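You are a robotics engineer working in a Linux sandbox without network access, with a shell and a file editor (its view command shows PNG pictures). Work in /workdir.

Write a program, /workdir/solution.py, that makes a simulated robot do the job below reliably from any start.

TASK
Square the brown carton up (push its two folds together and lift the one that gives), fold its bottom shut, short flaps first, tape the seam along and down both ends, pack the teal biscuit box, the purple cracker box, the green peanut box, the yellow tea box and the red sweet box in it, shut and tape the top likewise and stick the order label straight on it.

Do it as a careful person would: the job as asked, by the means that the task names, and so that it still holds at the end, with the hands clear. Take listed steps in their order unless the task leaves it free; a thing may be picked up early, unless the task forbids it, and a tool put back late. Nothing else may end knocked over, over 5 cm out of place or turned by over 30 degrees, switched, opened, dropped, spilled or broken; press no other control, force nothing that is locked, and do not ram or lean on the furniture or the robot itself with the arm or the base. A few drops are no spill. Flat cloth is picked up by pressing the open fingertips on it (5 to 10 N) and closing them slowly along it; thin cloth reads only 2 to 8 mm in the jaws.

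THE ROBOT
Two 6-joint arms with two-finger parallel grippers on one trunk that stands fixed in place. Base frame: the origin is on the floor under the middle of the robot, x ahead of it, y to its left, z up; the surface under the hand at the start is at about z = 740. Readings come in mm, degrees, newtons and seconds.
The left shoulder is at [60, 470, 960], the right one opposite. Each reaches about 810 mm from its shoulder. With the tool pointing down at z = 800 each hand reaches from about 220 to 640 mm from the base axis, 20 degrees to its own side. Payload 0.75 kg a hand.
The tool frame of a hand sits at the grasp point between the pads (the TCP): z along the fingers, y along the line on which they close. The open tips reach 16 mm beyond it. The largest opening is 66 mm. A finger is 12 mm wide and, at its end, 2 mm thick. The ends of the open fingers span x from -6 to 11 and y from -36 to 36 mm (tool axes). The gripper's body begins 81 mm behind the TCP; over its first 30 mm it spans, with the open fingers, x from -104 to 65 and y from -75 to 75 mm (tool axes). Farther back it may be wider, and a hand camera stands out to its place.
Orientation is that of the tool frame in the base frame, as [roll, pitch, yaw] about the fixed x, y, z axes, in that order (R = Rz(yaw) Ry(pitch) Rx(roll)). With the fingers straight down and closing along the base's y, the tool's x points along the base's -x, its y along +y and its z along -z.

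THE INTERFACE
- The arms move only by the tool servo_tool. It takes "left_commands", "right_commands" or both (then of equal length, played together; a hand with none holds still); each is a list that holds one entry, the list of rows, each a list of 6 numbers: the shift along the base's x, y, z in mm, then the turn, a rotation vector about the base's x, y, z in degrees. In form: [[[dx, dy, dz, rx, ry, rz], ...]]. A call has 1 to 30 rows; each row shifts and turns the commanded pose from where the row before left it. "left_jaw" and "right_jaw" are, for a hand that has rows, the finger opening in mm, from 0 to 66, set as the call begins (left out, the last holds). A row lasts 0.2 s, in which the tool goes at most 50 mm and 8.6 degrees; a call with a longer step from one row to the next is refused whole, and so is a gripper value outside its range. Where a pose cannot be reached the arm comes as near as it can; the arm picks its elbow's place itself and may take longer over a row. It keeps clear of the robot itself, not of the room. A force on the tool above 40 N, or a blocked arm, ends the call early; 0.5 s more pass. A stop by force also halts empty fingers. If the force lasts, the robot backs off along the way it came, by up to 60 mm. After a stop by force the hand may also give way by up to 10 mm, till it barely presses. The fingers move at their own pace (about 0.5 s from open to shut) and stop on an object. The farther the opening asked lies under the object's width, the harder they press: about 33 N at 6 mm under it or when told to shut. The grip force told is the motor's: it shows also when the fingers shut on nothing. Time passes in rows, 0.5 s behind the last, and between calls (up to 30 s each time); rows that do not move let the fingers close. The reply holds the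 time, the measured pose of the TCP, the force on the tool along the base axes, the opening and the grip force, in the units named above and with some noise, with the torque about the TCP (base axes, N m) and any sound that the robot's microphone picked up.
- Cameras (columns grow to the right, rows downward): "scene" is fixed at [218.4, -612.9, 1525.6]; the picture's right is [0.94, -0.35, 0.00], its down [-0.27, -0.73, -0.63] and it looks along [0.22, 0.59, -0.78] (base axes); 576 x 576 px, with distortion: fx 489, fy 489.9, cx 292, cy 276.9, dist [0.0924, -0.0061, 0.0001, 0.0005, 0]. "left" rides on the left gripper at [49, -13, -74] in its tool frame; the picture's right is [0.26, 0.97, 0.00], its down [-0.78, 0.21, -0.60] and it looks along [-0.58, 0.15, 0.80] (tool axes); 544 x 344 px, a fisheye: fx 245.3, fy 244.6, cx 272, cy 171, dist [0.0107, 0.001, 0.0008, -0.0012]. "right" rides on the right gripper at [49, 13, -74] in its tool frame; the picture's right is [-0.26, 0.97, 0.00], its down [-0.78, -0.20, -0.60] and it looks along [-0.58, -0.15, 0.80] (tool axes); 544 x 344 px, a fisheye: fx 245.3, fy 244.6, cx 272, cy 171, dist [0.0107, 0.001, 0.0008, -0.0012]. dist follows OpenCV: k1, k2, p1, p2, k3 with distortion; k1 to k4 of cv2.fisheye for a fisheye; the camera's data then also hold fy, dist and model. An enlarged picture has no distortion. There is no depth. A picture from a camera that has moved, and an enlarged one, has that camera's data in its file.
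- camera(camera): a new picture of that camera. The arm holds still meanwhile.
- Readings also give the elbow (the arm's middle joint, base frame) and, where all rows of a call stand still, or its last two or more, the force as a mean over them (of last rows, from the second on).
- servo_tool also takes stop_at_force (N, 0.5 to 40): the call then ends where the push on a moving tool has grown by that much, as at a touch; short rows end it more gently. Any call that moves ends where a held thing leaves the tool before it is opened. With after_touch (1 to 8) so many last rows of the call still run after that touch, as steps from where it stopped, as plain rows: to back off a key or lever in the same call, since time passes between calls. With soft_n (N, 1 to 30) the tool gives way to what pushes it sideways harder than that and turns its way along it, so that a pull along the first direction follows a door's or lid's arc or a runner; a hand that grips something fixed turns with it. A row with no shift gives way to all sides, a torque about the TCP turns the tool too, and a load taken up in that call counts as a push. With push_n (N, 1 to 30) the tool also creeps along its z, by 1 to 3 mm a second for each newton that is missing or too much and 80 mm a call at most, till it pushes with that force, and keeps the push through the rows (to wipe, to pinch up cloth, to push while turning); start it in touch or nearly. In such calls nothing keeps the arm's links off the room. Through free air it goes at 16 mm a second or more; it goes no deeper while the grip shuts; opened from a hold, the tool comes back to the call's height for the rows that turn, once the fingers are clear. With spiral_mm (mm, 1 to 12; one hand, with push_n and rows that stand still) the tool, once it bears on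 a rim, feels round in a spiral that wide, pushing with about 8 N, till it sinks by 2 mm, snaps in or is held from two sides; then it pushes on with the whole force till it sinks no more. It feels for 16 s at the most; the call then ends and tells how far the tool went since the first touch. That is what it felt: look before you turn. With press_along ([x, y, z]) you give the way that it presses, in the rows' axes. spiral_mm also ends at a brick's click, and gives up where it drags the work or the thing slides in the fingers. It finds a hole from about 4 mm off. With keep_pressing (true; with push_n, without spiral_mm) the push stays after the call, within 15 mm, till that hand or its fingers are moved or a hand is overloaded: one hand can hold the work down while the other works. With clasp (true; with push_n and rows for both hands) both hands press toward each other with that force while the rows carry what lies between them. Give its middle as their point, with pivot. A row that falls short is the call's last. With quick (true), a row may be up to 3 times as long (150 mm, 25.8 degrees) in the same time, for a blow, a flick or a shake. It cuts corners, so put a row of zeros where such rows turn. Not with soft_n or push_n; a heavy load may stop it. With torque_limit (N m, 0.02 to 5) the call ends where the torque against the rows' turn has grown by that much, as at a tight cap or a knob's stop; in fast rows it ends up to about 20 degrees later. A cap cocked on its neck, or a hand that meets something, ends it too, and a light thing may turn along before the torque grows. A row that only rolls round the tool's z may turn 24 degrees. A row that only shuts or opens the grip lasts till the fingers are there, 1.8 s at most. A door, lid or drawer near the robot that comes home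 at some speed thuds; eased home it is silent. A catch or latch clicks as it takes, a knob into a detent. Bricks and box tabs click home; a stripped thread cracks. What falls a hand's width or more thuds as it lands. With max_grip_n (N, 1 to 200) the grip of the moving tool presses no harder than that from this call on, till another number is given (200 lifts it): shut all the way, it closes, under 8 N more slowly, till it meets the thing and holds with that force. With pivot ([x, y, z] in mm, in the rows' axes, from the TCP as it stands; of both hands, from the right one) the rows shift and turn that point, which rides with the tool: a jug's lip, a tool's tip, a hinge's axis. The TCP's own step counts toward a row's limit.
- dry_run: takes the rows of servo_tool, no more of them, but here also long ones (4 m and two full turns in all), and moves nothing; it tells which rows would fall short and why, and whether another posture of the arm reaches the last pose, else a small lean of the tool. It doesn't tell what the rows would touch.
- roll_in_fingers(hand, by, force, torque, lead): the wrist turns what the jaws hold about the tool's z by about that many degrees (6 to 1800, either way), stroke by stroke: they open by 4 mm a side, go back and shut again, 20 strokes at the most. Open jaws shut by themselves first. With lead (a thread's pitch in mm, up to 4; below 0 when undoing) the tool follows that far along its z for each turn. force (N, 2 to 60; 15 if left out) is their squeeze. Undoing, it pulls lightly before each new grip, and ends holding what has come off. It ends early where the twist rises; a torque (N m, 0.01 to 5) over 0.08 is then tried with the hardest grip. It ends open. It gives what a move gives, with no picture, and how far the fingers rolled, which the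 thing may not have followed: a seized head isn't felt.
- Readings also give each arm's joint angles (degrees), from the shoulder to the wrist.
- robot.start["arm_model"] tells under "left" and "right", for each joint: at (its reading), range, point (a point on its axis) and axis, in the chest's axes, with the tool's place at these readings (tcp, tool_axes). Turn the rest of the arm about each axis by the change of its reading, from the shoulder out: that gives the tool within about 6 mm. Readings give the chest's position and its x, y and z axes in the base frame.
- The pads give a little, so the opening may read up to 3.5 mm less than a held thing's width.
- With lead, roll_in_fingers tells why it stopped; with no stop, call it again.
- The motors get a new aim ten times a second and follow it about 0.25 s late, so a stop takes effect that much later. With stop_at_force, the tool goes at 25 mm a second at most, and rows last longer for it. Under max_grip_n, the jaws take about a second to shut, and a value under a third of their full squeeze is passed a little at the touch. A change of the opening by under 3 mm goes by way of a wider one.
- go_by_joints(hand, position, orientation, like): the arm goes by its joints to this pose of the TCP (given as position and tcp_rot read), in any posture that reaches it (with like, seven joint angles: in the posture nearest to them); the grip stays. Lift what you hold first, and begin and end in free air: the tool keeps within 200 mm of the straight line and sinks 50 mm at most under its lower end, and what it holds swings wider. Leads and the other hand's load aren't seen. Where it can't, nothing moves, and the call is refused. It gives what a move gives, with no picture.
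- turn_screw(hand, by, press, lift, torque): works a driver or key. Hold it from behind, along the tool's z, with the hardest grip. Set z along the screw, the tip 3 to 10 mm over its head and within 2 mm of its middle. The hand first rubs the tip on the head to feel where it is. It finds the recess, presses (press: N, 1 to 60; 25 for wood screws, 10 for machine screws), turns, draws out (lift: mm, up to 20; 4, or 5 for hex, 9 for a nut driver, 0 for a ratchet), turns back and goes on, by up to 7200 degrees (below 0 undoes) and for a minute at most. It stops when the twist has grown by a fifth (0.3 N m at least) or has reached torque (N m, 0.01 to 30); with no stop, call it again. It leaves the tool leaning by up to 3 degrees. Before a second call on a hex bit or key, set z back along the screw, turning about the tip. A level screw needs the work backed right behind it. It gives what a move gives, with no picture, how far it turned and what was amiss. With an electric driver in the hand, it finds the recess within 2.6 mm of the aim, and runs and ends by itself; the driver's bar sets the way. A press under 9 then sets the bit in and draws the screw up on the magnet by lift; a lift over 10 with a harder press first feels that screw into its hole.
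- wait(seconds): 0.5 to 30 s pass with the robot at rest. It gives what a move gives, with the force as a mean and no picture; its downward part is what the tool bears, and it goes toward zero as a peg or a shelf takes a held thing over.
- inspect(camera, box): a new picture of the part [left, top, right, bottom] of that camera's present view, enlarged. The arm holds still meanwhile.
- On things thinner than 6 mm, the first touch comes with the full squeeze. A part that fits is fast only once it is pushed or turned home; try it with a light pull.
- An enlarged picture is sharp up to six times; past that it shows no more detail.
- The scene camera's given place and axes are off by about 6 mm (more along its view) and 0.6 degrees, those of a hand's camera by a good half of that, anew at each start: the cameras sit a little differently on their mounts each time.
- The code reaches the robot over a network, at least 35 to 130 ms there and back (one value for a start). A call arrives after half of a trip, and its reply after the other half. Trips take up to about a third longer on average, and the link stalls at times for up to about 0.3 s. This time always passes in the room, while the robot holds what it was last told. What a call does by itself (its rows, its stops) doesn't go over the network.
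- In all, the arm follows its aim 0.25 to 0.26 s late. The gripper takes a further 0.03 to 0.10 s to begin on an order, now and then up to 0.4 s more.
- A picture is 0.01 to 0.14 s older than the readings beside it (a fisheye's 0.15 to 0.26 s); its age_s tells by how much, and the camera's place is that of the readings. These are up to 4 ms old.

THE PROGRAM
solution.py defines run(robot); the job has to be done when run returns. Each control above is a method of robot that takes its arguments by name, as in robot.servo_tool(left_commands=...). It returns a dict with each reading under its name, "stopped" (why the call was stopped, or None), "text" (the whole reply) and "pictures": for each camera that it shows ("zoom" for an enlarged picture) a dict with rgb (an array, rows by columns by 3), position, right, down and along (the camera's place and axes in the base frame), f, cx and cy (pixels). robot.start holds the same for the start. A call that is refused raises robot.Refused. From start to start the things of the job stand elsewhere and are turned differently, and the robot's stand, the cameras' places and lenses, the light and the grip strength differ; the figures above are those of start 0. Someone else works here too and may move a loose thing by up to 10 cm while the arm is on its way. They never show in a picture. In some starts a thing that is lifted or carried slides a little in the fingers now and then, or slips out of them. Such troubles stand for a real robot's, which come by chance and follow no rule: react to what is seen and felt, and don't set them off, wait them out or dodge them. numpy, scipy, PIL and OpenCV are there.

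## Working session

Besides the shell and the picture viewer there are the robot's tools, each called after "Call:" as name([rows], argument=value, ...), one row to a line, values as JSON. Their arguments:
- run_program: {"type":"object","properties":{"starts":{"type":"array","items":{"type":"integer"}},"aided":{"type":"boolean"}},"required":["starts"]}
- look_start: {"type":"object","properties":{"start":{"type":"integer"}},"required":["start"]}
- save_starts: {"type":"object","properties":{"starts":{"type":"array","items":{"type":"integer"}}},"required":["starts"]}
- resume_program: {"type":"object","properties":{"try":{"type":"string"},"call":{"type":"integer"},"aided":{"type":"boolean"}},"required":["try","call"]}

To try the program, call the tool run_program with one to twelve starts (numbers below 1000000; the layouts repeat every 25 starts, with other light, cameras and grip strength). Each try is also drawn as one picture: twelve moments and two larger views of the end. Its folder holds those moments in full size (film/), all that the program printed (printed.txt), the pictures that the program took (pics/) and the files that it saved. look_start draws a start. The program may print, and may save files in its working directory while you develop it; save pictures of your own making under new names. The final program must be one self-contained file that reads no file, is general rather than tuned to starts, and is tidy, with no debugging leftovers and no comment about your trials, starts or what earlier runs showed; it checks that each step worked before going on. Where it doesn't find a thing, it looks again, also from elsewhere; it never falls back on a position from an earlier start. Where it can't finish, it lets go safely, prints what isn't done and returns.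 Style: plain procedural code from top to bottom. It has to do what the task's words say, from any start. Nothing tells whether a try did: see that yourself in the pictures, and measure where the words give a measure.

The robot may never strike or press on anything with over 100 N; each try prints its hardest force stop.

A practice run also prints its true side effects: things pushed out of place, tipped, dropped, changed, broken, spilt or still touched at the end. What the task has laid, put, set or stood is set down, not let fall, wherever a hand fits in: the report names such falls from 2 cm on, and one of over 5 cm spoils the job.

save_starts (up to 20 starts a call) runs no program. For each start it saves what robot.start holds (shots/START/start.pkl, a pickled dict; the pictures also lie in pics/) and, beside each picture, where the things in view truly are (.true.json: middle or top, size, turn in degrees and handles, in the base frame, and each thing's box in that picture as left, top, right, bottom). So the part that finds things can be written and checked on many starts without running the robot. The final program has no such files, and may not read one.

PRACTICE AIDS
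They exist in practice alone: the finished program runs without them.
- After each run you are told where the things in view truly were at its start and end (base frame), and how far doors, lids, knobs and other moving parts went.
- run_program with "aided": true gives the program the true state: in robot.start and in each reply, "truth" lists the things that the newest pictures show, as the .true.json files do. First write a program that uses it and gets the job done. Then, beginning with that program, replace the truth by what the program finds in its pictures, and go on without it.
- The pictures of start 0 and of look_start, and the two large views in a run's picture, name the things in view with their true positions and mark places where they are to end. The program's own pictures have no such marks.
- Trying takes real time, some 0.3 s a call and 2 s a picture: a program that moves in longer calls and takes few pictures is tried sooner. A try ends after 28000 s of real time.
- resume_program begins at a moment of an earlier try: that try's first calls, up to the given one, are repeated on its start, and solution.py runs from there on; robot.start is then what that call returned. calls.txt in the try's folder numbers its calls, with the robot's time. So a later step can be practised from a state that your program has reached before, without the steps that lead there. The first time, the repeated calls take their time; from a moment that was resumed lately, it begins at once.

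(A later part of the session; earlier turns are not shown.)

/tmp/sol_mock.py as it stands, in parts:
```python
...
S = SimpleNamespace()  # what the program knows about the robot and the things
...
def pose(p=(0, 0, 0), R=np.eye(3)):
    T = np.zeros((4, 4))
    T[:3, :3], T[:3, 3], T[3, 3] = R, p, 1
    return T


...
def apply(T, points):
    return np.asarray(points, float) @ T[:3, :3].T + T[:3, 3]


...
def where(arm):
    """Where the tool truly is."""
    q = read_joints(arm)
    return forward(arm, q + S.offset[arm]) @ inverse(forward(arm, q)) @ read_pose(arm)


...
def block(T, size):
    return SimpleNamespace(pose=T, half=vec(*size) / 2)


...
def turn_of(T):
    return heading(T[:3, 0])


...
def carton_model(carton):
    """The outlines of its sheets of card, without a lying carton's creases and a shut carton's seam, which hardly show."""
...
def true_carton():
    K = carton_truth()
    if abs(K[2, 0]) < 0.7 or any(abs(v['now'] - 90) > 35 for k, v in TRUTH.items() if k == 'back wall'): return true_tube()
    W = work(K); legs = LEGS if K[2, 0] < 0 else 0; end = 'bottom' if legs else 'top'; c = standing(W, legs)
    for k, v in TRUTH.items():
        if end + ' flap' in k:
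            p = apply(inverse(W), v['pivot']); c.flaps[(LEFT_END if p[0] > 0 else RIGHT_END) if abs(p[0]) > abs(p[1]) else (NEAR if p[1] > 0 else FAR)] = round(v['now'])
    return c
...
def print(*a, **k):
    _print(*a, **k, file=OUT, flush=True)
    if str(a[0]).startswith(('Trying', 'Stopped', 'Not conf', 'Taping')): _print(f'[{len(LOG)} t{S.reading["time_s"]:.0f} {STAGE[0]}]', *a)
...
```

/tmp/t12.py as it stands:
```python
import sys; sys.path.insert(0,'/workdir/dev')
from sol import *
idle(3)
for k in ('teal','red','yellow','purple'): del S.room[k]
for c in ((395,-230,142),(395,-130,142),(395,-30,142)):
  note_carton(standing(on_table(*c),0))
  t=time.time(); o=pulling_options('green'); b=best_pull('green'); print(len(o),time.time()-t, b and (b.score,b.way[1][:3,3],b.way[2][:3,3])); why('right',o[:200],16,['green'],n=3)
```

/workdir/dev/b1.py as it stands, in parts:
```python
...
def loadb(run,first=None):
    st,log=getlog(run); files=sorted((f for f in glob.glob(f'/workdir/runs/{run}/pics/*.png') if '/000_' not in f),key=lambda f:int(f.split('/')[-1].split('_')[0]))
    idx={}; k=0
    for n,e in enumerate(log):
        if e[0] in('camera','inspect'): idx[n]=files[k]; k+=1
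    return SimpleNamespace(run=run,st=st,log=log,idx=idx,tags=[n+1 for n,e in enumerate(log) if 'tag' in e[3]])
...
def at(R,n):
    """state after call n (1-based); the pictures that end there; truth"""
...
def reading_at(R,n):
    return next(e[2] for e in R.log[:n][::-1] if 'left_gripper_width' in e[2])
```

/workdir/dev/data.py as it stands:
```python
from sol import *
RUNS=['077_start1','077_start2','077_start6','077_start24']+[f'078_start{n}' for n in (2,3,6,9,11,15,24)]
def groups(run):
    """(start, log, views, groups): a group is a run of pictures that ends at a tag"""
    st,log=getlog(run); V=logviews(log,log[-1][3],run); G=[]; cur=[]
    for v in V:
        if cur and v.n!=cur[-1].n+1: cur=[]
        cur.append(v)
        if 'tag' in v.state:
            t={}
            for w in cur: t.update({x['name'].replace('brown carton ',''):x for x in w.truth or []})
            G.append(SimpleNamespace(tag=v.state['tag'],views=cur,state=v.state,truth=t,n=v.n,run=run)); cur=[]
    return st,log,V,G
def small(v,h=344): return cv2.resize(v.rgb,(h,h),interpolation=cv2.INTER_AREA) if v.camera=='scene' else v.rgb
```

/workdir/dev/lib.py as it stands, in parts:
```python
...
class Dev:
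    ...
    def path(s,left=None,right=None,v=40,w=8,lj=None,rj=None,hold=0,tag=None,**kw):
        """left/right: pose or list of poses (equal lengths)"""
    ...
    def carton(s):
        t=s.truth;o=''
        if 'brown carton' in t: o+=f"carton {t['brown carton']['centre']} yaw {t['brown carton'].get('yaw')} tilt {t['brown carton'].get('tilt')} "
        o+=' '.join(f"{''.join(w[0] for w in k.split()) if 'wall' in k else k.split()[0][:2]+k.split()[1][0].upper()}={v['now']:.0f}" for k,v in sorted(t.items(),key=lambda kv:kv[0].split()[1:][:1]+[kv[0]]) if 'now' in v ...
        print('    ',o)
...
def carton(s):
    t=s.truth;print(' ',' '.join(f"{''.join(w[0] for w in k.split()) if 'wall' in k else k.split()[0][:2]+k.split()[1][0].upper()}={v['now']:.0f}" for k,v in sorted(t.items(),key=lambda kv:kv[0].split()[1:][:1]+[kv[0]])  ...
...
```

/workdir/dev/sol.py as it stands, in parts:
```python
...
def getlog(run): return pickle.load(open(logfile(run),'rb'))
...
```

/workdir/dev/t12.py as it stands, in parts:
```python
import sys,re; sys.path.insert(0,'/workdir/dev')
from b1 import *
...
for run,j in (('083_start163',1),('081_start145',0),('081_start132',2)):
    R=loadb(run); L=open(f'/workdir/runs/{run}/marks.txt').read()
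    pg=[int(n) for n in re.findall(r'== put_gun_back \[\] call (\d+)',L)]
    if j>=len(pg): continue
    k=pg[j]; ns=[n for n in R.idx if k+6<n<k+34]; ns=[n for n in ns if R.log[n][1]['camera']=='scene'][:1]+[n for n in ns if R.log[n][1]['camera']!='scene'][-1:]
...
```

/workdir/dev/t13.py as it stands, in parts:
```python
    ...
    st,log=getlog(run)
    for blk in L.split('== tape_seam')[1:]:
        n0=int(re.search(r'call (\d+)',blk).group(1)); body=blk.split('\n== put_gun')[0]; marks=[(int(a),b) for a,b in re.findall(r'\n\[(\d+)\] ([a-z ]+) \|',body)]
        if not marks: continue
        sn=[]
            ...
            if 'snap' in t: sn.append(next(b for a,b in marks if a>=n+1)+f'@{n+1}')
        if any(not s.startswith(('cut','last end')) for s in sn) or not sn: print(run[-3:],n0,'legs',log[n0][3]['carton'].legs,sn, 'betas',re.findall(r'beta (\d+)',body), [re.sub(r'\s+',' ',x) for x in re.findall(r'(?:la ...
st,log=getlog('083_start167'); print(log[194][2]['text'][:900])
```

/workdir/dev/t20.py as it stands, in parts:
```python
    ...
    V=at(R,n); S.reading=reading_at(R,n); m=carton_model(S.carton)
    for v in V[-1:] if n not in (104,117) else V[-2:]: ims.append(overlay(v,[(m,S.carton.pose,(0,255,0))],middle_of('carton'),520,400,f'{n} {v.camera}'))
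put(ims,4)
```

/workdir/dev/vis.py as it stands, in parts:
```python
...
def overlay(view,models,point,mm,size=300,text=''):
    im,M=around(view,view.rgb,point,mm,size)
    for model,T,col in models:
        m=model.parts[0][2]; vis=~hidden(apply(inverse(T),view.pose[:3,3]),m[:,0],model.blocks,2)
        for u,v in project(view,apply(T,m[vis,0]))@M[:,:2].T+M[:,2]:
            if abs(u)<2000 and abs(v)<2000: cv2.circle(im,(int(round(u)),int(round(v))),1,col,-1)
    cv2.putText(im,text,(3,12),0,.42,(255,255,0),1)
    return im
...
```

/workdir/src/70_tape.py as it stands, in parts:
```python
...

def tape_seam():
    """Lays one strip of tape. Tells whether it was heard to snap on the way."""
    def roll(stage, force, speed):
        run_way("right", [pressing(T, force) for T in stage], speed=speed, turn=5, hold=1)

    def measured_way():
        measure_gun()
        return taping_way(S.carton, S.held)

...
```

View /workdir/view/m.png

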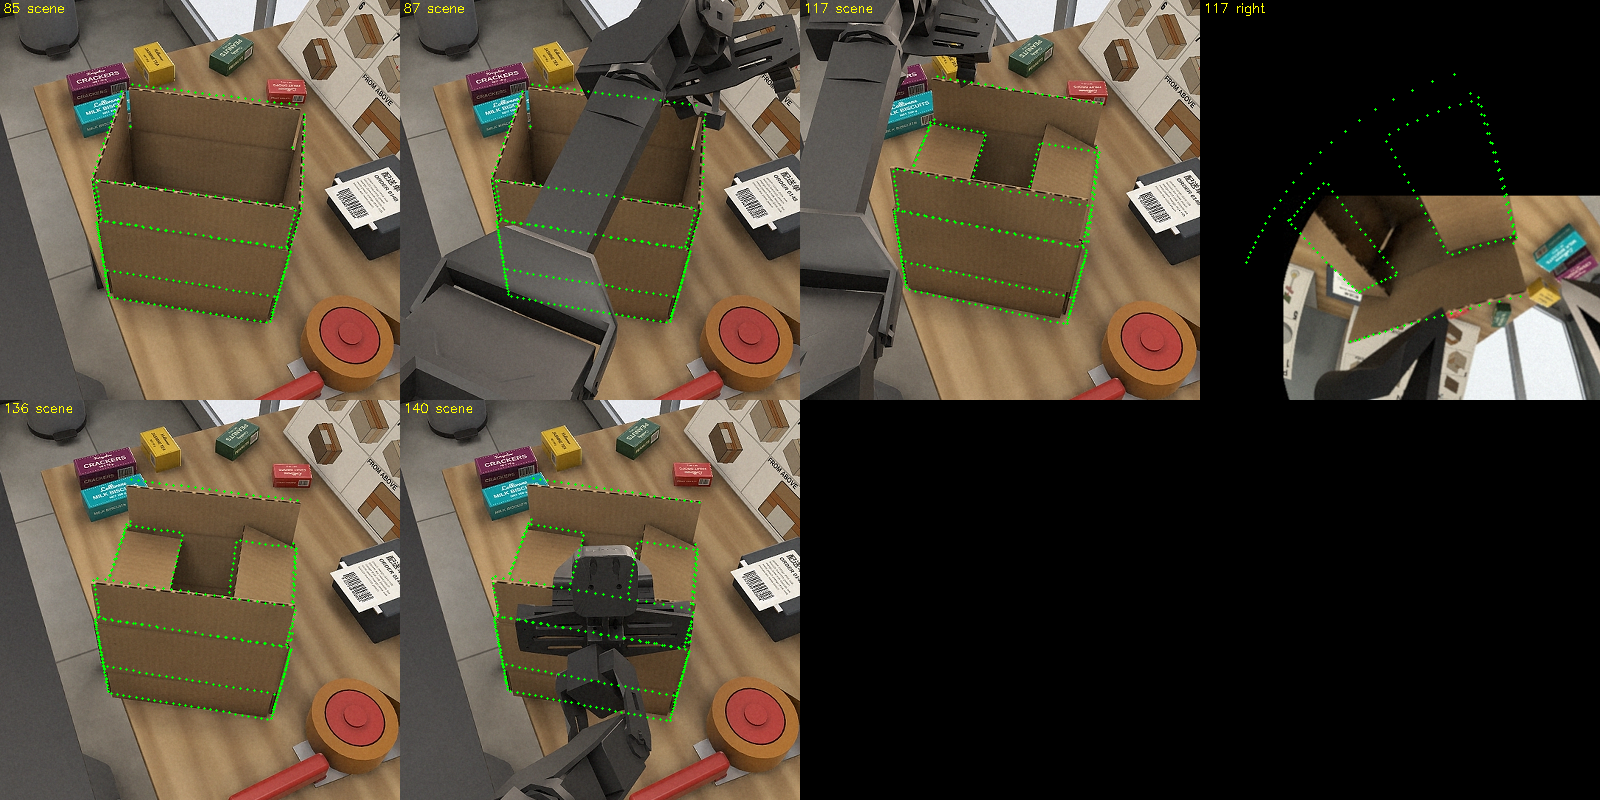

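```bash
cd /workdir; grep -E 'Taping again|tape left|tape right.* 0\.[0-9]+$|== tape_seam' runs/084_start161/marks.txt | uniq | cut -c1-100; sed -n '/== tape_seam/,/== put_gun/p' runs/084_start161/marks.txt | cut -c1-170 | head -52; cat dev/t12.py; python3 - <<'E'
import sys,re; sys.path.insert(0,'/workdir/dev')
from b1 import *
for run in sorted(glob.glob('/workdir/runs/084_*')):
    run=run.split('/')[-1]; L=open(f'/workdir/runs/{run}/marks.txt').read()
    if 'tape_seam' not in L: continue
    st,log=getlog(run)
    for blk in L.split('== tape_seam')[1:]:
        n0=int(re.search(r'call (\d+)',blk).group(1)); body=blk.split('\n== put_gun')[0]; marks=[(int(a),b) for a,b in re.findall(r'\n\[(\d+)\] ([a-z ]+) \|',body)]
        if not marks: continue
        sn=[]
        for n in range(n0,marks[-1][0]):
            t=log[n][2].get('text','')
            if 'snap' in t: sn.append(next(b for a,b in marks if a>=n+1))
        print(run[-3:],n0,log[n0][3]['carton'].legs,sn, re.findall(r'beta (\d+)',body), [re.sub(r'\s+',' ',x) for x in re.findall(r'(?:last end|cut) .*\|R (\[.*?\] e\[.*?\] r\d+)',body)])
E
```

```text
== tape_seam [] call 227 t 400 cpu 63
     tape right [ 389. -206.  929.] 0.88
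     tape right [ 389. -206.  929.] 0.79
     tape left [ 312. -123.  929.] 0.06
Taping again: no tape was seen down an end.
== tape_seam [] call 334 t 573 cpu 72
     tape right [ 414. -235.  929.] 0.87
     tape left [ 337. -152.  929.] 0.08
Taping again: no tape was seen down an end.
== tape_seam [] call 441 t 741 cpu 80
     tape left [ 323. -188.  929.] 0.01
== tape_seam [] call 913 t 1591 cpu 243
     tape right [ 461. -106.  855.] 0.89
     tape right [ 461. -106.  855.] 0.82
     tape right [ 461. -106.  855.] 0.75
     tape right [367. -43. 855.] 0.05
Taping again: no tape was seen down an end.
== tape_seam [] call 227 t 400 cpu 63
  <232> carton sl ok [66, 66, 66] 0.39/0.7 0.98/0.4 [ 363. -174.] h134 legs 74 [90, 90, 90, 90] moved 0,0,0 err 4,2,-1.2 TRUE h135 legs 74 [92, 94, 90, 90] 0.6s
  <237> held gun 64 [array([0.4, 1.4]), array([0.7, 1.5])] [-48.4 -18.   -7.4] beta 47
[237] gun ready |L [ 90  12 199] e[-3  3 10] r3 F[ 0 -1 32] w62 |R [-212  -20  338] e[ 0 -3  4] r1 F[-7 -9 -1] w22
[242] touch |L [ 90  12 199] e[-3  3 10] r3 F[ 0  0 33] w62 |R [-167  -18  309] e[15 -2 -4] r2 F[-13 -10  -1] w23 >>heard: rip
[243] first end |L [ 91  13 200] e[-2  4 11] r3 F[ 0  0 33] w62 |R [-163  -21  350] e[19 -5 -2] r3 F[ -6  -2 -11] w23 >>heard: rip
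  <249> held gun 61 [array([0.4, 1.4]), array([0.7, 1.5])] [-48.3 -18.1  -7.9] beta 51
[252] landed |L [ 90  12 199] e[-3  3 10] r3 F[ 0  0 31] w62 |R [-137  -17  376] e[-4 -1 -1] r0 F[-4 -6 14] w22 >>heard: rip
[253] first half |L [ 90  12 199] e[-3  3 10] r3 F[ 0  0 32] w62 |R [-86 -15 375] e[-4  1 -1] r1 F[-3 -7 10] w22 >>heard: rip
[256] steady |L [ 70 -62 151] e[ 10   0 -38] r4 F[-2 -1  3] w0 |R [-86 -14 376] e[-4  2 -1] r1 F[-3 -5  8] w22
[257] second half |L [ 71 -62 149] e[ 11   0 -40] r4 F[1 0 2] w0 |R [ 61 -19 375] e[-4 -3 -1] r1 F[-3  5  4] w22 >>heard: rip, rip, rip
  <262> held gun 110 [array([0.7, 0.9]), array([1., 1.])] [-48.  -18.5  -7.8] beta 49
[265] touch |L [ 72 -62 145] e[ 12   0 -44] r4 F[1 0 2] w0 |R [221 -31 302] e[-37 -15   0] r5 F[ 14 -12  -4] w22
[266] last end |L [ 72 -62 145] e[ 12   0 -44] r4 F[1 0 1] w0 |R [220 -30 271] e[-37 -14   4] r5 F[1 0 1] w22
[267] cut |L [ 72 -62 145] e[ 12   0 -44] r5 F[2 0 1] w0 |R [162 -26 316] e[-30 -10   3] r4 F[  9 -11  -3] w22
[269] away |L [ 72 -62 144] e[ 12   0 -45] r5 F[ 2 -1  2] w0 |R [  7 -17 437] e[-1  0  2] r1 F[ 2 -8 -1] w22
== put_gun_back [] call 270 t 475 cpu 65
== tape_seam [] call 334 t 573 cpu 72
  <339> carton sl ok [61, 59, 60] 0.38/0.7 0.99/0.4 [ 389. -207.] h133 legs 74 [90, 90, 90, 90] moved 0,-1,0 err 4,2,0.4 TRUE h133 legs 74 [94, 94, 90, 90] 0.8s
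  <344> held gun 76 [array([0.5, 1.2]), array([0.9, 1.1])] [-46.9 -18.1  -7.9] beta 50
[344] gun ready |L [ 82  -1 199] e[-3 -2 10] r3 F[ 0  0 30] w62 |R [-210  -15  338] e[ 2 -1  3] r1 F[ 6  7 -8] w22
[348] touch |L [ 82  -1 199] e[-3 -2 10] r3 F[ 0  0 30] w62 |R [-167  -21  310] e[15 -5  0] r2 F[-12  -9  -3] w23 >>heard: rip
[349] first end |L [ 82  -1 199] e[-3 -1 10] r3 F[ 0  0 30] w62 |R [-165  -22  350] e[17 -6  0] r2 F[-11  -6  -4] w23 >>heard: rip
  <355> held gun 85 [array([0.5, 1.2]), array([0.8, 1.2])] [-49.  -18.3 -10.3] beta 52
[358] landed |L [ 82  -2 199] e[-3 -2 10] r3 F[ 0  0 29] w62 |R [-134  -20  377] e[-1 -2  0] r0 F[-4 -6 14] w22 >>heard: rip
[359] first half |L [ 82  -2 199] e[-3 -2 10] r3 F[ 0  0 30] w62 |R [-85 -17 377] e[-3  1  0] r1 F[-5 -6  9] w22 >>heard: rip, rip
[362] steady |L [ 69 -67 145] e[  9  -5 -44] r4 F[0 0 3] w0 |R [-85 -17 377] e[-3  1  0] r1 F[-3 -6  8] w22
[363] second half |L [ 69 -67 143] e[  9  -5 -46] r4 F[ 2 -1  2] w0 |R [ 63 -18 376] e[-3  0 -1] r0 F[-3  6  2] w22 >>heard: rip, rip, rip
  <368> held gun 113 [array([0.7, 0.9]), array([1. , 0.9])] [-48.2 -18.9 -10.5] beta 50
[370] touch |L [ 70 -67 140] e[ 10  -5 -49] r5 F[-1 -1  1] w0 |R [223 -33 306] e[-35 -14   4] r5 F[ 11 -12  -5] w22
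[371] last end |L [ 70 -67 140] e[ 10  -5 -49] r5 F[0 0 2] w0 |R [224 -32 273] e[-34 -13   6] r5 F[ 1  0 -1] w22
[372] cut |L [ 71 -66 139] e[ 11  -4 -50] r5 F[1 0 2] w0 |R [164 -28 317] e[-28  -9   4] r4 F[ 10 -11  -2] w22
[374] away |L [ 71 -67 139] e[ 11  -5 -51] r5 F[ 1 -1  1] w0 |R [ 10 -19 441] e[2 0 6] r1 F[  1   8 -11] w22
== put_gun_back [] call 375 t 646 cpu 74
== tape_seam [] call 441 t 741 cpu 80
  <446> carton sl ok [52, 51, 51] 0.37/0.7 0.95/0.4 [ 415. -236.] h130 legs 74 [90, 90, 90, 90] moved 0,1,-2 err 4,2,-1.8 TRUE h132 legs 74 [93, 94, 90, 90] 0.7s
  <451> held gun 64 [array([0.4, 1.5]), array([0.7, 1.6])] [-45.2 -18.   -5.3] beta 55
[451] gun ready |L [ 83   2 199] e[-2 -3 10] r2 F[ 1 -1 30] w62 |R [-213  -22  339] e[-1 -2  6] r1 F[ 7  6 -8] w22
[455] touch |L [ 83   2 199] e[-2 -3 10] r2 F[ 1  0 30] w62 |R [-167  -17  309] e[15 -5  1] r2 F[-14 -10  -2] w23 >>heard: rip
[456] first end |L [ 83   3 199] e[-2 -2 10] r2 F[ 2 -1 30] w62 |R [-163  -19  349] e[18 -7  1] r3 F[ -6  -1 -11] w23 >>heard: rip
  <462> held gun 62 [array([0.4, 1.2]), array([0.8, 1.4])] [-47.6 -18.1  -3.1] beta 54
[467] landed |L [ 83   3 199] e[-2 -2 10] r2 F[ 1  0 29] w62 |R [-136  -12  376] e[-3 -1  0] r0 F[-4 -6 14] w22 >>heard: rip
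[468] first half |L [ 83   3 199] e[-2 -2 10] r2 F[ 0 -1 29] w62 |R [-86  -9 376] e[-4  2  0] r1 F[-5 -7 10] w22 >>heard: rip
[471] steady |L [ 68 -66 142] e[  8  -4 -47] r4 F[-2  1  3] w0 |R [-86  -8 376] e[-4  2  0] r1 F[-3 -5  9] w22
[472] second half |L [ 69 -66 139] e[  9  -4 -50] r5 F[9 0 3] w0 |R [ 63 -11 376] e[-3 -1  0] r0 F[-1  0  5] w22 >>heard: rip, rip, rip
  <477> held gun 124 [array([0.7, 0.9]), array([1. , 1.1])] [-48.1 -18.7  -3. ] beta 54
[480] touch |L [ 69 -65 136] e[  9  -3 -53] r5 F[5 0 1] w0 |R [230 -21 302] e[-28 -11   0] r4 F[ 15 -11  -5] w22
[481] last end |L [ 69 -65 136] e[  9  -3 -53] r5 F[ 4 -1  3] w0 |R [234 -18 270] e[-23  -8   3] r4 F[6 0 2] w22 >>heard: snap
[482] cut |L [ 70 -65 135] e[ 10  -3 -54] r5 F[4 0 2] w0 |R [175 -16 320] e[-16  -6   7] r3 F[14 -8  1] w22
[484] away |L [ 70 -65 134] e[ 10  -3 -55] r5 F[4 0 2] w0 |R [  8 -12 436] e[ 0 -1  2] r1 F[  2   9 -12] w22
== put_gun_back [] call 485 t 815 cpu 82
== tape_seam [] call 913 t 1591 cpu 243
import sys,re; sys.path.insert(0,'/workdir/dev')
from b1 import *
ims=[]
for run,j in (('083_start163',1),('081_start145',0),('081_start132',2)):
    R=loadb(run); L=open(f'/workdir/runs/{run}/marks.txt').read()
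    pg=[int(n) for n in re.findall(r'== put_gun_back \[\] call (\d+)',L)]
    if j>=len(pg): continue
    k=pg[j]; ns=[n for n in R.idx if k+6<n<k+34]; ns=[n for n in ns if R.log[n][1]['camera']=='scene'][:1]+[n for n in ns if R.log[n][1]['camera']!='scene'][-1:]
    for n in ns:
        e=R.log[n]; setS(e[3]); key=e[1]['camera'] if e[0]=='camera' else 'zoom'; pic=dict(e[2]['pictures'][key]); pic['rgb']=np.array(Image.open(R.idx[n]).convert('RGB')); v=as_view(e[1]['camera'],pic)
        ims.append(label_im(around(v,v.rgb,apply(S.carton.pose,(0,0,115+S.carton.legs)),300,380)[0],f'{run[-3:]}:{n+1} {v.camera}'))
put(ims,2)
161 227 74 ['away'] ['47', '51', '49'] ['[220 -30 271] e[-37 -14 4] r5', '[162 -26 316] e[-30 -10 3] r4']
161 334 74 ['away'] ['50', '52', '50'] ['[224 -32 273] e[-34 -13 6] r5', '[164 -28 317] e[-28 -9 4] r4']
161 441 74 ['last end'] ['55', '54', '54'] ['[234 -18 270] e[-23 -8 3] r4', '[175 -16 320] e[-16 -6 7] r3']
161 913 0 ['away'] ['49', '49', '50'] ['[208 -32 195] e[-48 -12 2] r6', '[151 -27 240] e[-39 -7 2] r5']
164 170 74 ['cut'] ['53', '51', '50'] ['[236 -20 274] e[-20 -4 7] r3', '[176 -18 314] e[-14 -2 3] r2']
164 561 0 ['last end', 'cut'] ['52', '53', '48'] ['[235 -20 193] e[-19 -4 1] r2', '[175 -18 237] e[-14 -2 2] r2']
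174 200 74 ['cut'] ['52', '52', '51'] ['[244 -19 276] e[-17 -5 8] r3', '[181 -17 317] e[-13 -4 2] r2']
174 594 0 ['cut'] ['50', '50', '48'] ['[243 -22 201] e[-16 -5 6] r2', '[181 -20 242] e[-11 -3 0] r2']
175 165 74 ['cut'] ['52', '52', '51'] ['[241 -19 268] e[-15 -3 1] r2', '[179 -16 313] e[-11 -1 0] r2']
175 599 0 ['cut'] ['54', '55', '53'] ['[250 -15 197] e[-12 -3 1] r2', '[187 -13 244] e[-8 -1 1] r2']
176 185 74 ['cut'] ['54', '53', '54'] ['[244 -22 269] e[-16 -5 1] r2', '[181 -21 315] e[-12 -4 0] r2']
176 578 0 ['cut'] ['55', '55', '52'] ['[248 -19 197] e[-12 -3 3] r2', '[185 -18 241] e[-9 -1 0] r1']
177 170 74 ['cut'] ['51', '50', '50'] ['[241 -25 273] e[-19 -6 4] r2', '[179 -24 319] e[-14 -5 3] r2']
177 520 0 ['last end', 'cut'] ['51', '52', '50'] ['[236 -25 198] e[-24 -5 2] r3', '[177 -23 244] e[-16 -2 1] r2']
178 184 74 ['cut'] ['50', '51', '49'] ['[246 -22 272] e[-15 -5 3] r2', '[183 -20 319] e[-12 -3 3] r2']
178 534 0 ['last end', 'cut'] ['50', '51', '48'] ['[246 -23 195] e[-13 -4 1] r2', '[185 -19 240] e[-7 0 0] r1']
180 175 74 ['cut'] ['54', '54', '54'] ['[254 -22 275] e[-14 -6 1] r2', '[186 -19 323] e[-11 -3 0] r2']
180 584 0 ['cut'] ['52', '52', '51'] ['[245 -23 202] e[-16 -5 6] r2', '[180 -21 244] e[-13 -4 2] r2']
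181 166 74 ['cut'] ['52', '52', '53'] ['[243 -24 272] e[-17 -5 2] r3', '[180 -23 317] e[-13 -4 1] r2']
181 611 0 ['cut'] ['53', '52', '52'] ['[249 -20 199] e[-14 -2 1] r2', '[183 -19 244] e[-12 -1 -1] r2']
182 173 74 ['cut'] ['39', '39', '39'] ['[240 -23 270] e[-17 -6 3] r2', '[177 -21 314] e[-14 -4 1] r2']
182 601 0 ['cut'] ['55', '53', '52'] ['[242 -21 197] e[-14 -5 3] r2', '[180 -19 237] e[-10 -3 -2] r2']
183 163 74 ['cut'] ['56', '56', '54'] ['[249 -17 278] e[-15 -5 6] r3', '[184 -16 322] e[-12 -4 2] r3']
183 498 0 ['cut'] ['54', '53', '52'] ['[249 -19 199] e[-11 -4 4] r2', '[185 -16 242] e[-8 -1 0] r2']
```

```bash
cd /workdir; for r in runs/084_* runs/083_*; do grep -h '] steady' $r/marks.txt 2>/dev/null | sed "s/^/${r:14} /; s/|R.*//" | tr -s ' ' | tr '\n' ';' | sed 's/ steady |L//g; s/ w0 //g'; echo; done | grep . | cut -c1-220; cat > dev/t21.py <<'E'
import sys; sys.path.insert(0,'/workdir/dev')
from b1 import *
from vis import overlay
R=loadb('084_start161'); ims=[]
for n in (232,249,262):
    V=at(R,n); S.reading=reading_at(R,n); m=carton_model(S.carton); c=true_carton(); print(n,[v.camera for v in V], c and (c.pose[:2,3],turn_of(c.pose)), S.carton.pose[:2,3], turn_of(S.carton.pose))
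    tipL=where('left')@pose((0,0,16)); dot=SimpleNamespace(blocks=[block(pose((999,0,0)),(1,1,1))],parts=[('e',0,np.array([[[0,0,-z]]*2 for z in range(0,40,4)],float))])
    for v in V: ims.append(overlay(v,[(m,S.carton.pose,(0,255,0)),(dot,tipL,(255,0,255))],apply(S.carton.pose,(30,-20,189)),360,400,f'{n} {v.camera}'))
put(ims,4)
E
timeout 100 python3 dev/t21.py
```

```text
161 [256] [ 70 -62 151] e[ 10 0 -38] r4 F[-2 -1 3];161 [362] [ 69 -67 145] e[ 9 -5 -44] r4 F[0 0 3];161 [471] [ 68 -66 142] e[ 8 -4 -47] r4 F[-2 1 3];161 [942] [ 70 -69 84] e[ 10 -7 -31] r4 F[-1 -1 3];
164 [199] [ 58 -61 197] e[-2 1 8] r1 F[-1 0 25];164 [590] [ 58 -62 122] e[-2 0 7] r1 F[ 2 0 26];
174 [228] [ 59 -63 193] e[-1 -1 4] r1 F[ 1 0 23];174 [622] [ 60 -63 119] e[ 0 -1 4] r1 F[ 3 0 24];
175 [192] [ 58 -63 193] e[-2 -1 4] r1 F[-3 0 24];175 [626] [ 58 -63 119] e[-2 -1 4] r1 F[-3 -1 24];
176 [213] [ 57 -65 195] e[-3 -3 6] r1 F[-1 0 24];176 [606] [ 58 -65 120] e[-2 -3 5] r1 F[ 0 -1 22];
177 [200] [ 57 -63 193] e[-3 -1 4] r1 F[-1 0 25];177 [550] [ 59 -64 120] e[-1 -2 5] r1 F[ 7 -2 24];
178 [212] [ 58 -63 194] e[-2 -1 5] r1 F[ 4 -1 24];178 [561] [ 58 -64 119] e[-2 -2 4] r1 F[ 6 0 24];
180 [204] [ 59 -64 192] e[-1 -2 3] r1 F[-1 0 24];180 [613] [ 59 -63 118] e[-1 -1 3] r1 F[ 3 0 24];
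181 [195] [ 59 -60 194] e[-1 2 5] r1 F[ 0 1 26];181 [641] [ 59 -62 120] e[-1 0 5] r1 F[ 0 0 25];
182 [201] [ 59 -62 192] e[-1 0 3] r1 F[-3 0 24];182 [632] [ 59 -63 118] e[-1 -1 3] r1 F[ 2 0 25];
183 [191] [ 57 -64 195] e[-3 -2 6] r1 F[ 1 1 27];183 [529] [ 58 -63 121] e[-2 -1 6] r1 F[ 4 0 27];
155 [195] [ 59 -63 192] e[-1 -1 3] r1 F[-2 0 27];155 [632] [ 60 -62 118] e[0 0 3] r1 F[ 2 0 29];
161 [251] [ 72 -67 143] e[ 12 -5 -46] r5 F[-1 0 4];161 [368] [ 71 -65 135] e[ 11 -3 -54] r5 F[-2 0 4];
163 [213] [ 59 -63 195] e[-1 -1 6] r1 F[-4 1 28];163 [610] [ 60 -66 121] e[ 0 -4 6] r1 F[15 2 30];
164 [238] [ 56 -62 196] e[-4 0 7] r1 F[ 0 0 30];
165 [192] [ 58 -63 192] e[-2 -1 3] r1 F[10 -2 27];165 [640] [ 50 -56 118] e[1 1 3] r1 F[ 5 1 26];
166 [264] [ 59 -61 193] e[-1 1 4] r1 F[-1 -1 28];166 [374] [ 60 -64 193] e[ 0 -2 4] r1 F[ 4 -2 28];166 [767] [ 58 -66 120] e[-2 -3 5] r1 F[ 5 -2 28];
167 [194] [ 58 -64 193] e[-2 -2 4] r1 F[-4 -1 26];167 [297] [ 59 -64 193] e[-1 -2 4] r1 F[10 -1 28];167 [797] [ 54 -56 119] e[-2 0 4] r1 F[-8 2 27];
168 [198] [ 58 -65 194] e[-2 -3 5] r1 F[-2 -1 28];
170 [212] [ 59 -65 193] e[-1 -3 4] r1 F[-1 0 28];170 [630] [ 48 -64 119] e[-1 -1 4] r1 F[-1 0 28];
171 [245] [ 58 -61 188] e[ 0 0 -1] r0 F[-3 2 23];
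172 [201] [ 58 -64 194] e[-2 -2 5] r1 F[ 1 0 29];172 [542] [ 47 -65 120] e[-1 -2 5] r1 F[ 0 -1 28];
232 ['scene', 'left'] (array([ 359.2, -175.9]), 135.30026490444834) [ 362.9 -173.6] 134.08969899034435
249 ['scene', 'left', 'right'] (array([ 359.5, -175.8]), 135.42981109043603) [ 362.9 -173.6] 134.08969899034435
262 ['scene', 'right'] (array([ 357.4, -178.1]), 135.1286021951217) [ 362.9 -173.6] 134.08969899034435
```

View /workdir/view/m.png

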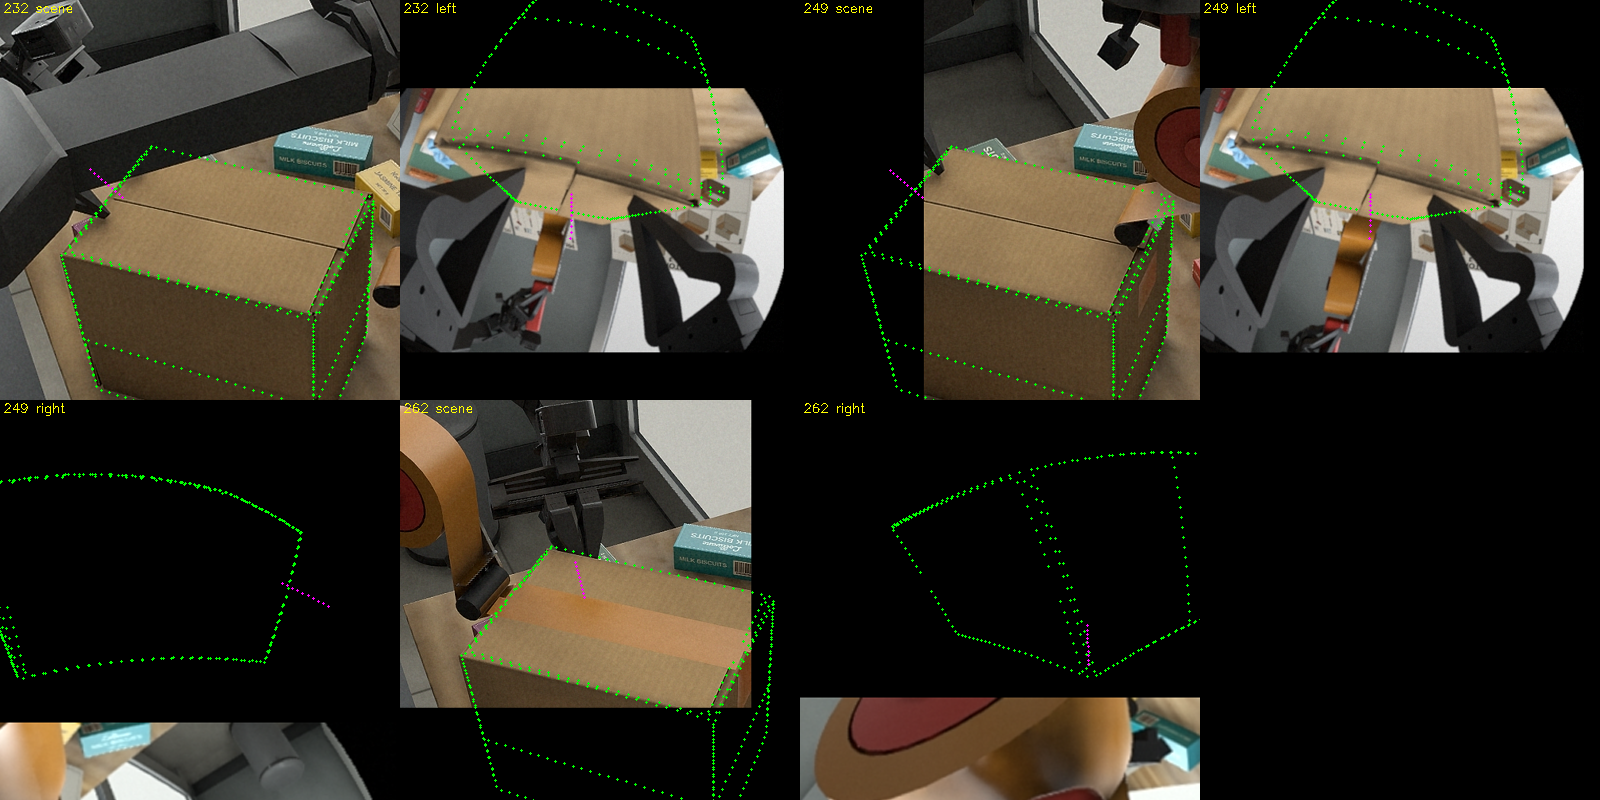

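```bash
cd /workdir; for s in 177 180 182 175; do echo "--- $s"; grep -B7 -A5 '^Trying' runs/084_start$s/marks.txt | grep -v '^==.*recover\|^     ' | cut -c1-185 | head -42; done; head -c 700 runs/084_start177/calls.txt; sed -n 60,62p runs/084_start177/calls.txt | cut -c1-300
```

```text
--- 177
[378] released |L [-25 -44  59] e[-2  0  2] r0 F[-1  0  3] w63
  <382> carton sl ok [112, 112, 113] 0.53/0.7 0.95/0.6 [377. -12.] h79 legs 0 [0, 0, 0, 0] moved 1,0,-0 err 7,-4,-1.1 TRUE h80 legs 0 [0, 0, 1, 1] 0.6s
== pack_box ['left', 'red'] call 382 t 660 cpu 85
== pick_box ['left', 'red'] call 382 t 660 cpu 85
  <386> red sl ok [128] 0.73/1.2 0.94/1.0 0.02/1.0 [616. 310.] h-95 moved -1,-1,-1 err 10,-3,-2.3 0.3s
[390] gripped |L [ 340 -173   13] e[-2  2 -3] r1 F[ 1 17  4] w0
Trying again: the fingers missed the red box.
  <396> red s ok [51, 24, 17] 0.73/0.5 0.92/0.4 0.02/0.4 [530. 280.] h-85 moved -86,-31,10 err 10,-2,-0.4 0.4s
== pack_box ['left', 'red'] call 396 t 680 cpu 86
== pick_box ['left', 'red'] call 396 t 680 cpu 86
  <400> red sl ok [91] 0.76/0.7 0.95/0.7 0.02/0.7 [529. 280.] h-85 moved -1,0,0 err 9,-2,-0.4 0.3s
--- 180
[339] dragged |L [  92 -221   35] e[ 0  3 -3] r1 F[ -5 -11  -2] w4
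  <341> green s ok [84, 62, 28] 0.75/0.5 0.81/0.5 0.00/0.5 [566.  86.] h47 moved -1,-1,-1 err -1,-0,-0.4 0.4s
   -> pulled to [565.9  86. ] 47
== pack_box ['left', 'red'] call 341 t 616 cpu 88
== pick_box ['left', 'red'] call 341 t 616 cpu 88
  <347> red sl ok [72] 0.55/1.0 0.70/0.9 0.27/0.9 [527. 206.] h63 moved -2,-1,-1 err 61,45,-0.9 0.3s
[353] gripped |L [ 211 -132   15] e[-1  1 -1] r0 F[0 0 4] w0
Trying again: the fingers missed the red box.
  <359> red s ok [86, 49, 23] 0.78/0.8 0.94/0.6 0.01/0.6 [465. 162.] h64 moved -62,-44,1 err -1,1,0.3 0.4s
== pull_box ['left', 'green'] call 359 t 641 cpu 89
  <363> green sl ok [144] 0.79/0.9 0.84/0.7 0.00/0.7 [566.  87.] h47 moved 0,1,0 err -1,1,-0.4 0.3s
[367] pressed |L [  84 -217   28] e[-3 -1  0] r0 F[ 5 11 10] w4
--- 182
[254] clasped |L [115   2 114] e[1 3 2] r1 F[19 -4  8] w60 |R [-118    1  112] e[-5  2  0] r0 F[-21 -13  -4] w0
[257] moved |L [ 162 -135   76] e[ 0 -6 -1] r0 F[18 -8  3] w60 |R [11 47 76] e[-6  2 -1] r1 F[-6 15  6] w0
  <265> carton sr ok [114, 80, 87, 21, 51] 0.50/0.8 0.91/0.6 [363. -11.] h87 legs 0 [0, 0, 0, 0] moved -12,-1,-3 err 0,2,-1.0 TRUE h88 legs 0 [0, 0, 1, 1] 1.3s
== pack_box ['left', 'green'] call 265 t 492 cpu 82
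== pick_box ['left', 'green'] call 265 t 492 cpu 82
  <269> green sl ok [75] 0.75/0.6 0.71/0.5 0.01/0.5 [496. 192.] h-26 moved -3,0,3 err -2,1,2.2 0.4s
[306] gripped |L [ 183 -136   31] e[  1   6 -13] r2 F[-3 -3  3] w65
Trying again: the fingers missed the green box.
  <312> green s ok [69, 50, 8] 0.77/0.6 0.66/0.5 0.04/0.5 [536. 121.] h-28 moved 39,-71,-2 err -0,1,-1.8 0.4s
== pack_box ['left', 'green'] call 312 t 538 cpu 83
== pick_box ['left', 'green'] call 312 t 538 cpu 83
  <316> green sl ok [106] 0.76/0.8 0.65/0.7 0.03/0.7 [536. 121.] h-28 moved 0,0,0 err -0,1,-1.8 0.3s
--
[417] released |L [ 35 -43  55] e[ 0  1 -2] r0 F[0 0 0] w62
  <423> carton slr ok [126, 126, 127] 0.50/0.8 0.92/0.7 [363.  -5.] h86 legs 0 [0, 0, 0, 0] moved -1,6,-0 err -0,3,-1.1 TRUE h87 legs 0 [0, 0, 1, 1] 0.8s
== pick_box ['left', 'yellow'] call 423 t 677 cpu 92
  <427> yellow sl ok [172] 0.73/1.2 0.90/0.9 0.18/0.9 [672. 127.] h-56 moved -1,-1,0 err 0,0,0.5 0.3s
[432] gripped |L [ 172 -285   28] e[0 0 0] r0 F[ 4 10  4] w50
[433] lifted |L [ 182 -278   93] e[ 1 -1  0] r0 F[ -4 -14  -5] w0
Trying again: the yellow box slipped in the fingers.
  <439> yellow s ok [118, 73, 26] 0.77/0.8 0.91/0.6 0.18/0.6 [625. 202.] h-59 moved -41,65,-2 err 0,-1,0.4 0.4s
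== pack_box ['left', 'yellow'] call 439 t 699 cpu 92
== pick_box ['left', 'yellow'] call 439 t 699 cpu 92
  <443> yellow sl ok [151] 0.76/0.9 0.93/0.8 0.14/0.8 [625. 203.] h-58 moved 0,1,1 err 0,0,1.5 0.3s
--
  <677> carton sr ok [146, 146, 146] 0.49/1.1 0.98/0.6 [386. -56.] h148 legs 0 [90, 90, 90, 90] moved 0,0,0 err -1,1,-0.4 TRUE h148 legs 0 [92, 90, 90, 90] 0.6s
== best_place [] call 677 t 1067 cpu 115
   -> [415.  30.] 120
== slide_carton [] call 677 t 1067 cpu 120
  <686> carton slr ok [0, 6, 16] 0.30/0.6 0.95/0.3 [ 393. -118.] h148 legs 0 [90, 90, 90, 90] moved 8,-62,-0 err -2,-56,-2.4 TRUE h150 legs 0 [92, 90, 90, 90] 0.9s
Trying again: the carton is not where it was.
  <699> carton sr ok [122, 123, 124] 0.52/0.8 1.00/0.5 [394. -60.] h149 legs 0 [90, 90, 90, 90] moved 8,-4,1 err 2,-0,-1.0 TRUE h150 legs 0 [92, 90, 90, 90] 0.7s
  <702> carton sr ok [125, 126, 126] 0.52/0.8 1.00/0.5 [393. -60.] h150 legs 0 [90, 90, 90, 90] moved -1,0,0 err 1,-0,-0.6 TRUE h150 legs 0 [92, 90, 90, 90] 0.6s
== best_place [] call 702 t 1107 cpu 123
   -> [415. -30.] 100
--- 175
[465] lifted |L [ 152 -211   81] e[-1  1  0] r1 F[-2  0 -7] w39
== put_box ['left', 'red'] call 465 t 787 cpu 112
== pack_box ['right', 'red'] call 470 t 794 cpu 112
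== pick_box ['right', 'red'] call 470 t 794 cpu 112
  <475> red sr ok [51] 0.59/0.5 0.93/0.5 0.04/0.5 [348.  23.] h-116 moved 3,3,4 err 1,-1,3.5 0.3s
[480] gripped |R [ 225 -128   16] e[0 0 0] r0 F[-4 11  5] w40
  [481] STOP stopped in row 4 (right hand): the held thing left the tool; the commanded pose is now the measured one
Trying again: the right arm was stopped: stopped in row 4 (right hand): the held thing left the tool; the commanded pose is now the measured one.
  <487> red s NO [5, 4, 7] 0.69/0.2 0.00/0.0 0.00/0.0 [348.  19.] h-117 moved 0,0,0 err -8,-20,-6.0 0.4s
== peer [] call 487 t 820 cpu 113
  <492> red ls ok [58, 47, 28] 0.59/0.7 0.90/0.5 0.04/0.5 [355.  35.] h-112 moved 7,16,5 err -1,-4,-1.1 0.5s
== pack_box ['right', 'red'] call 492 t 830 cpu 114
1 0.8 s go_by_joints
2 1.6 s go_by_joints
3 6.5 s servo_tool
4 6.6 s camera
5 11.7 s servo_tool
6 11.7 s camera
7 11.8 s camera
8 15.1 s servo_tool
9 15.2 s camera
10 15.2 s camera
11 19.0 s servo_tool
12 19.1 s camera
13 19.1 s camera
14 21.9 s servo_tool
15 21.9 s camera
16 22.0 s camera
17 26.8 s servo_tool
18 26.8 s camera
19 26.9 s camera
20 31.0 s servo_tool
21 31.0 s camera
22 31.1 s camera
23 35.9 s servo_tool
24 35.9 s camera
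25 36.0 s camera
26 40.5 s servo_tool
27 40.6 s camera
28 60.2 s inspect
29 65.6 s servo_tool
30 69.7 s servo_tool
31 69.7 s inspect
32 70.8 s wait
33 70.8 s camera
34 71.9 s wait
35 71.9 s camera
36 74.0 s servo_tool
37 74.8 s servo_tool
38 75.5 s servo_tool
360 106.8 s servo_tool
61 108.2 s servo_tool
62 109.3 s servo_tool
```

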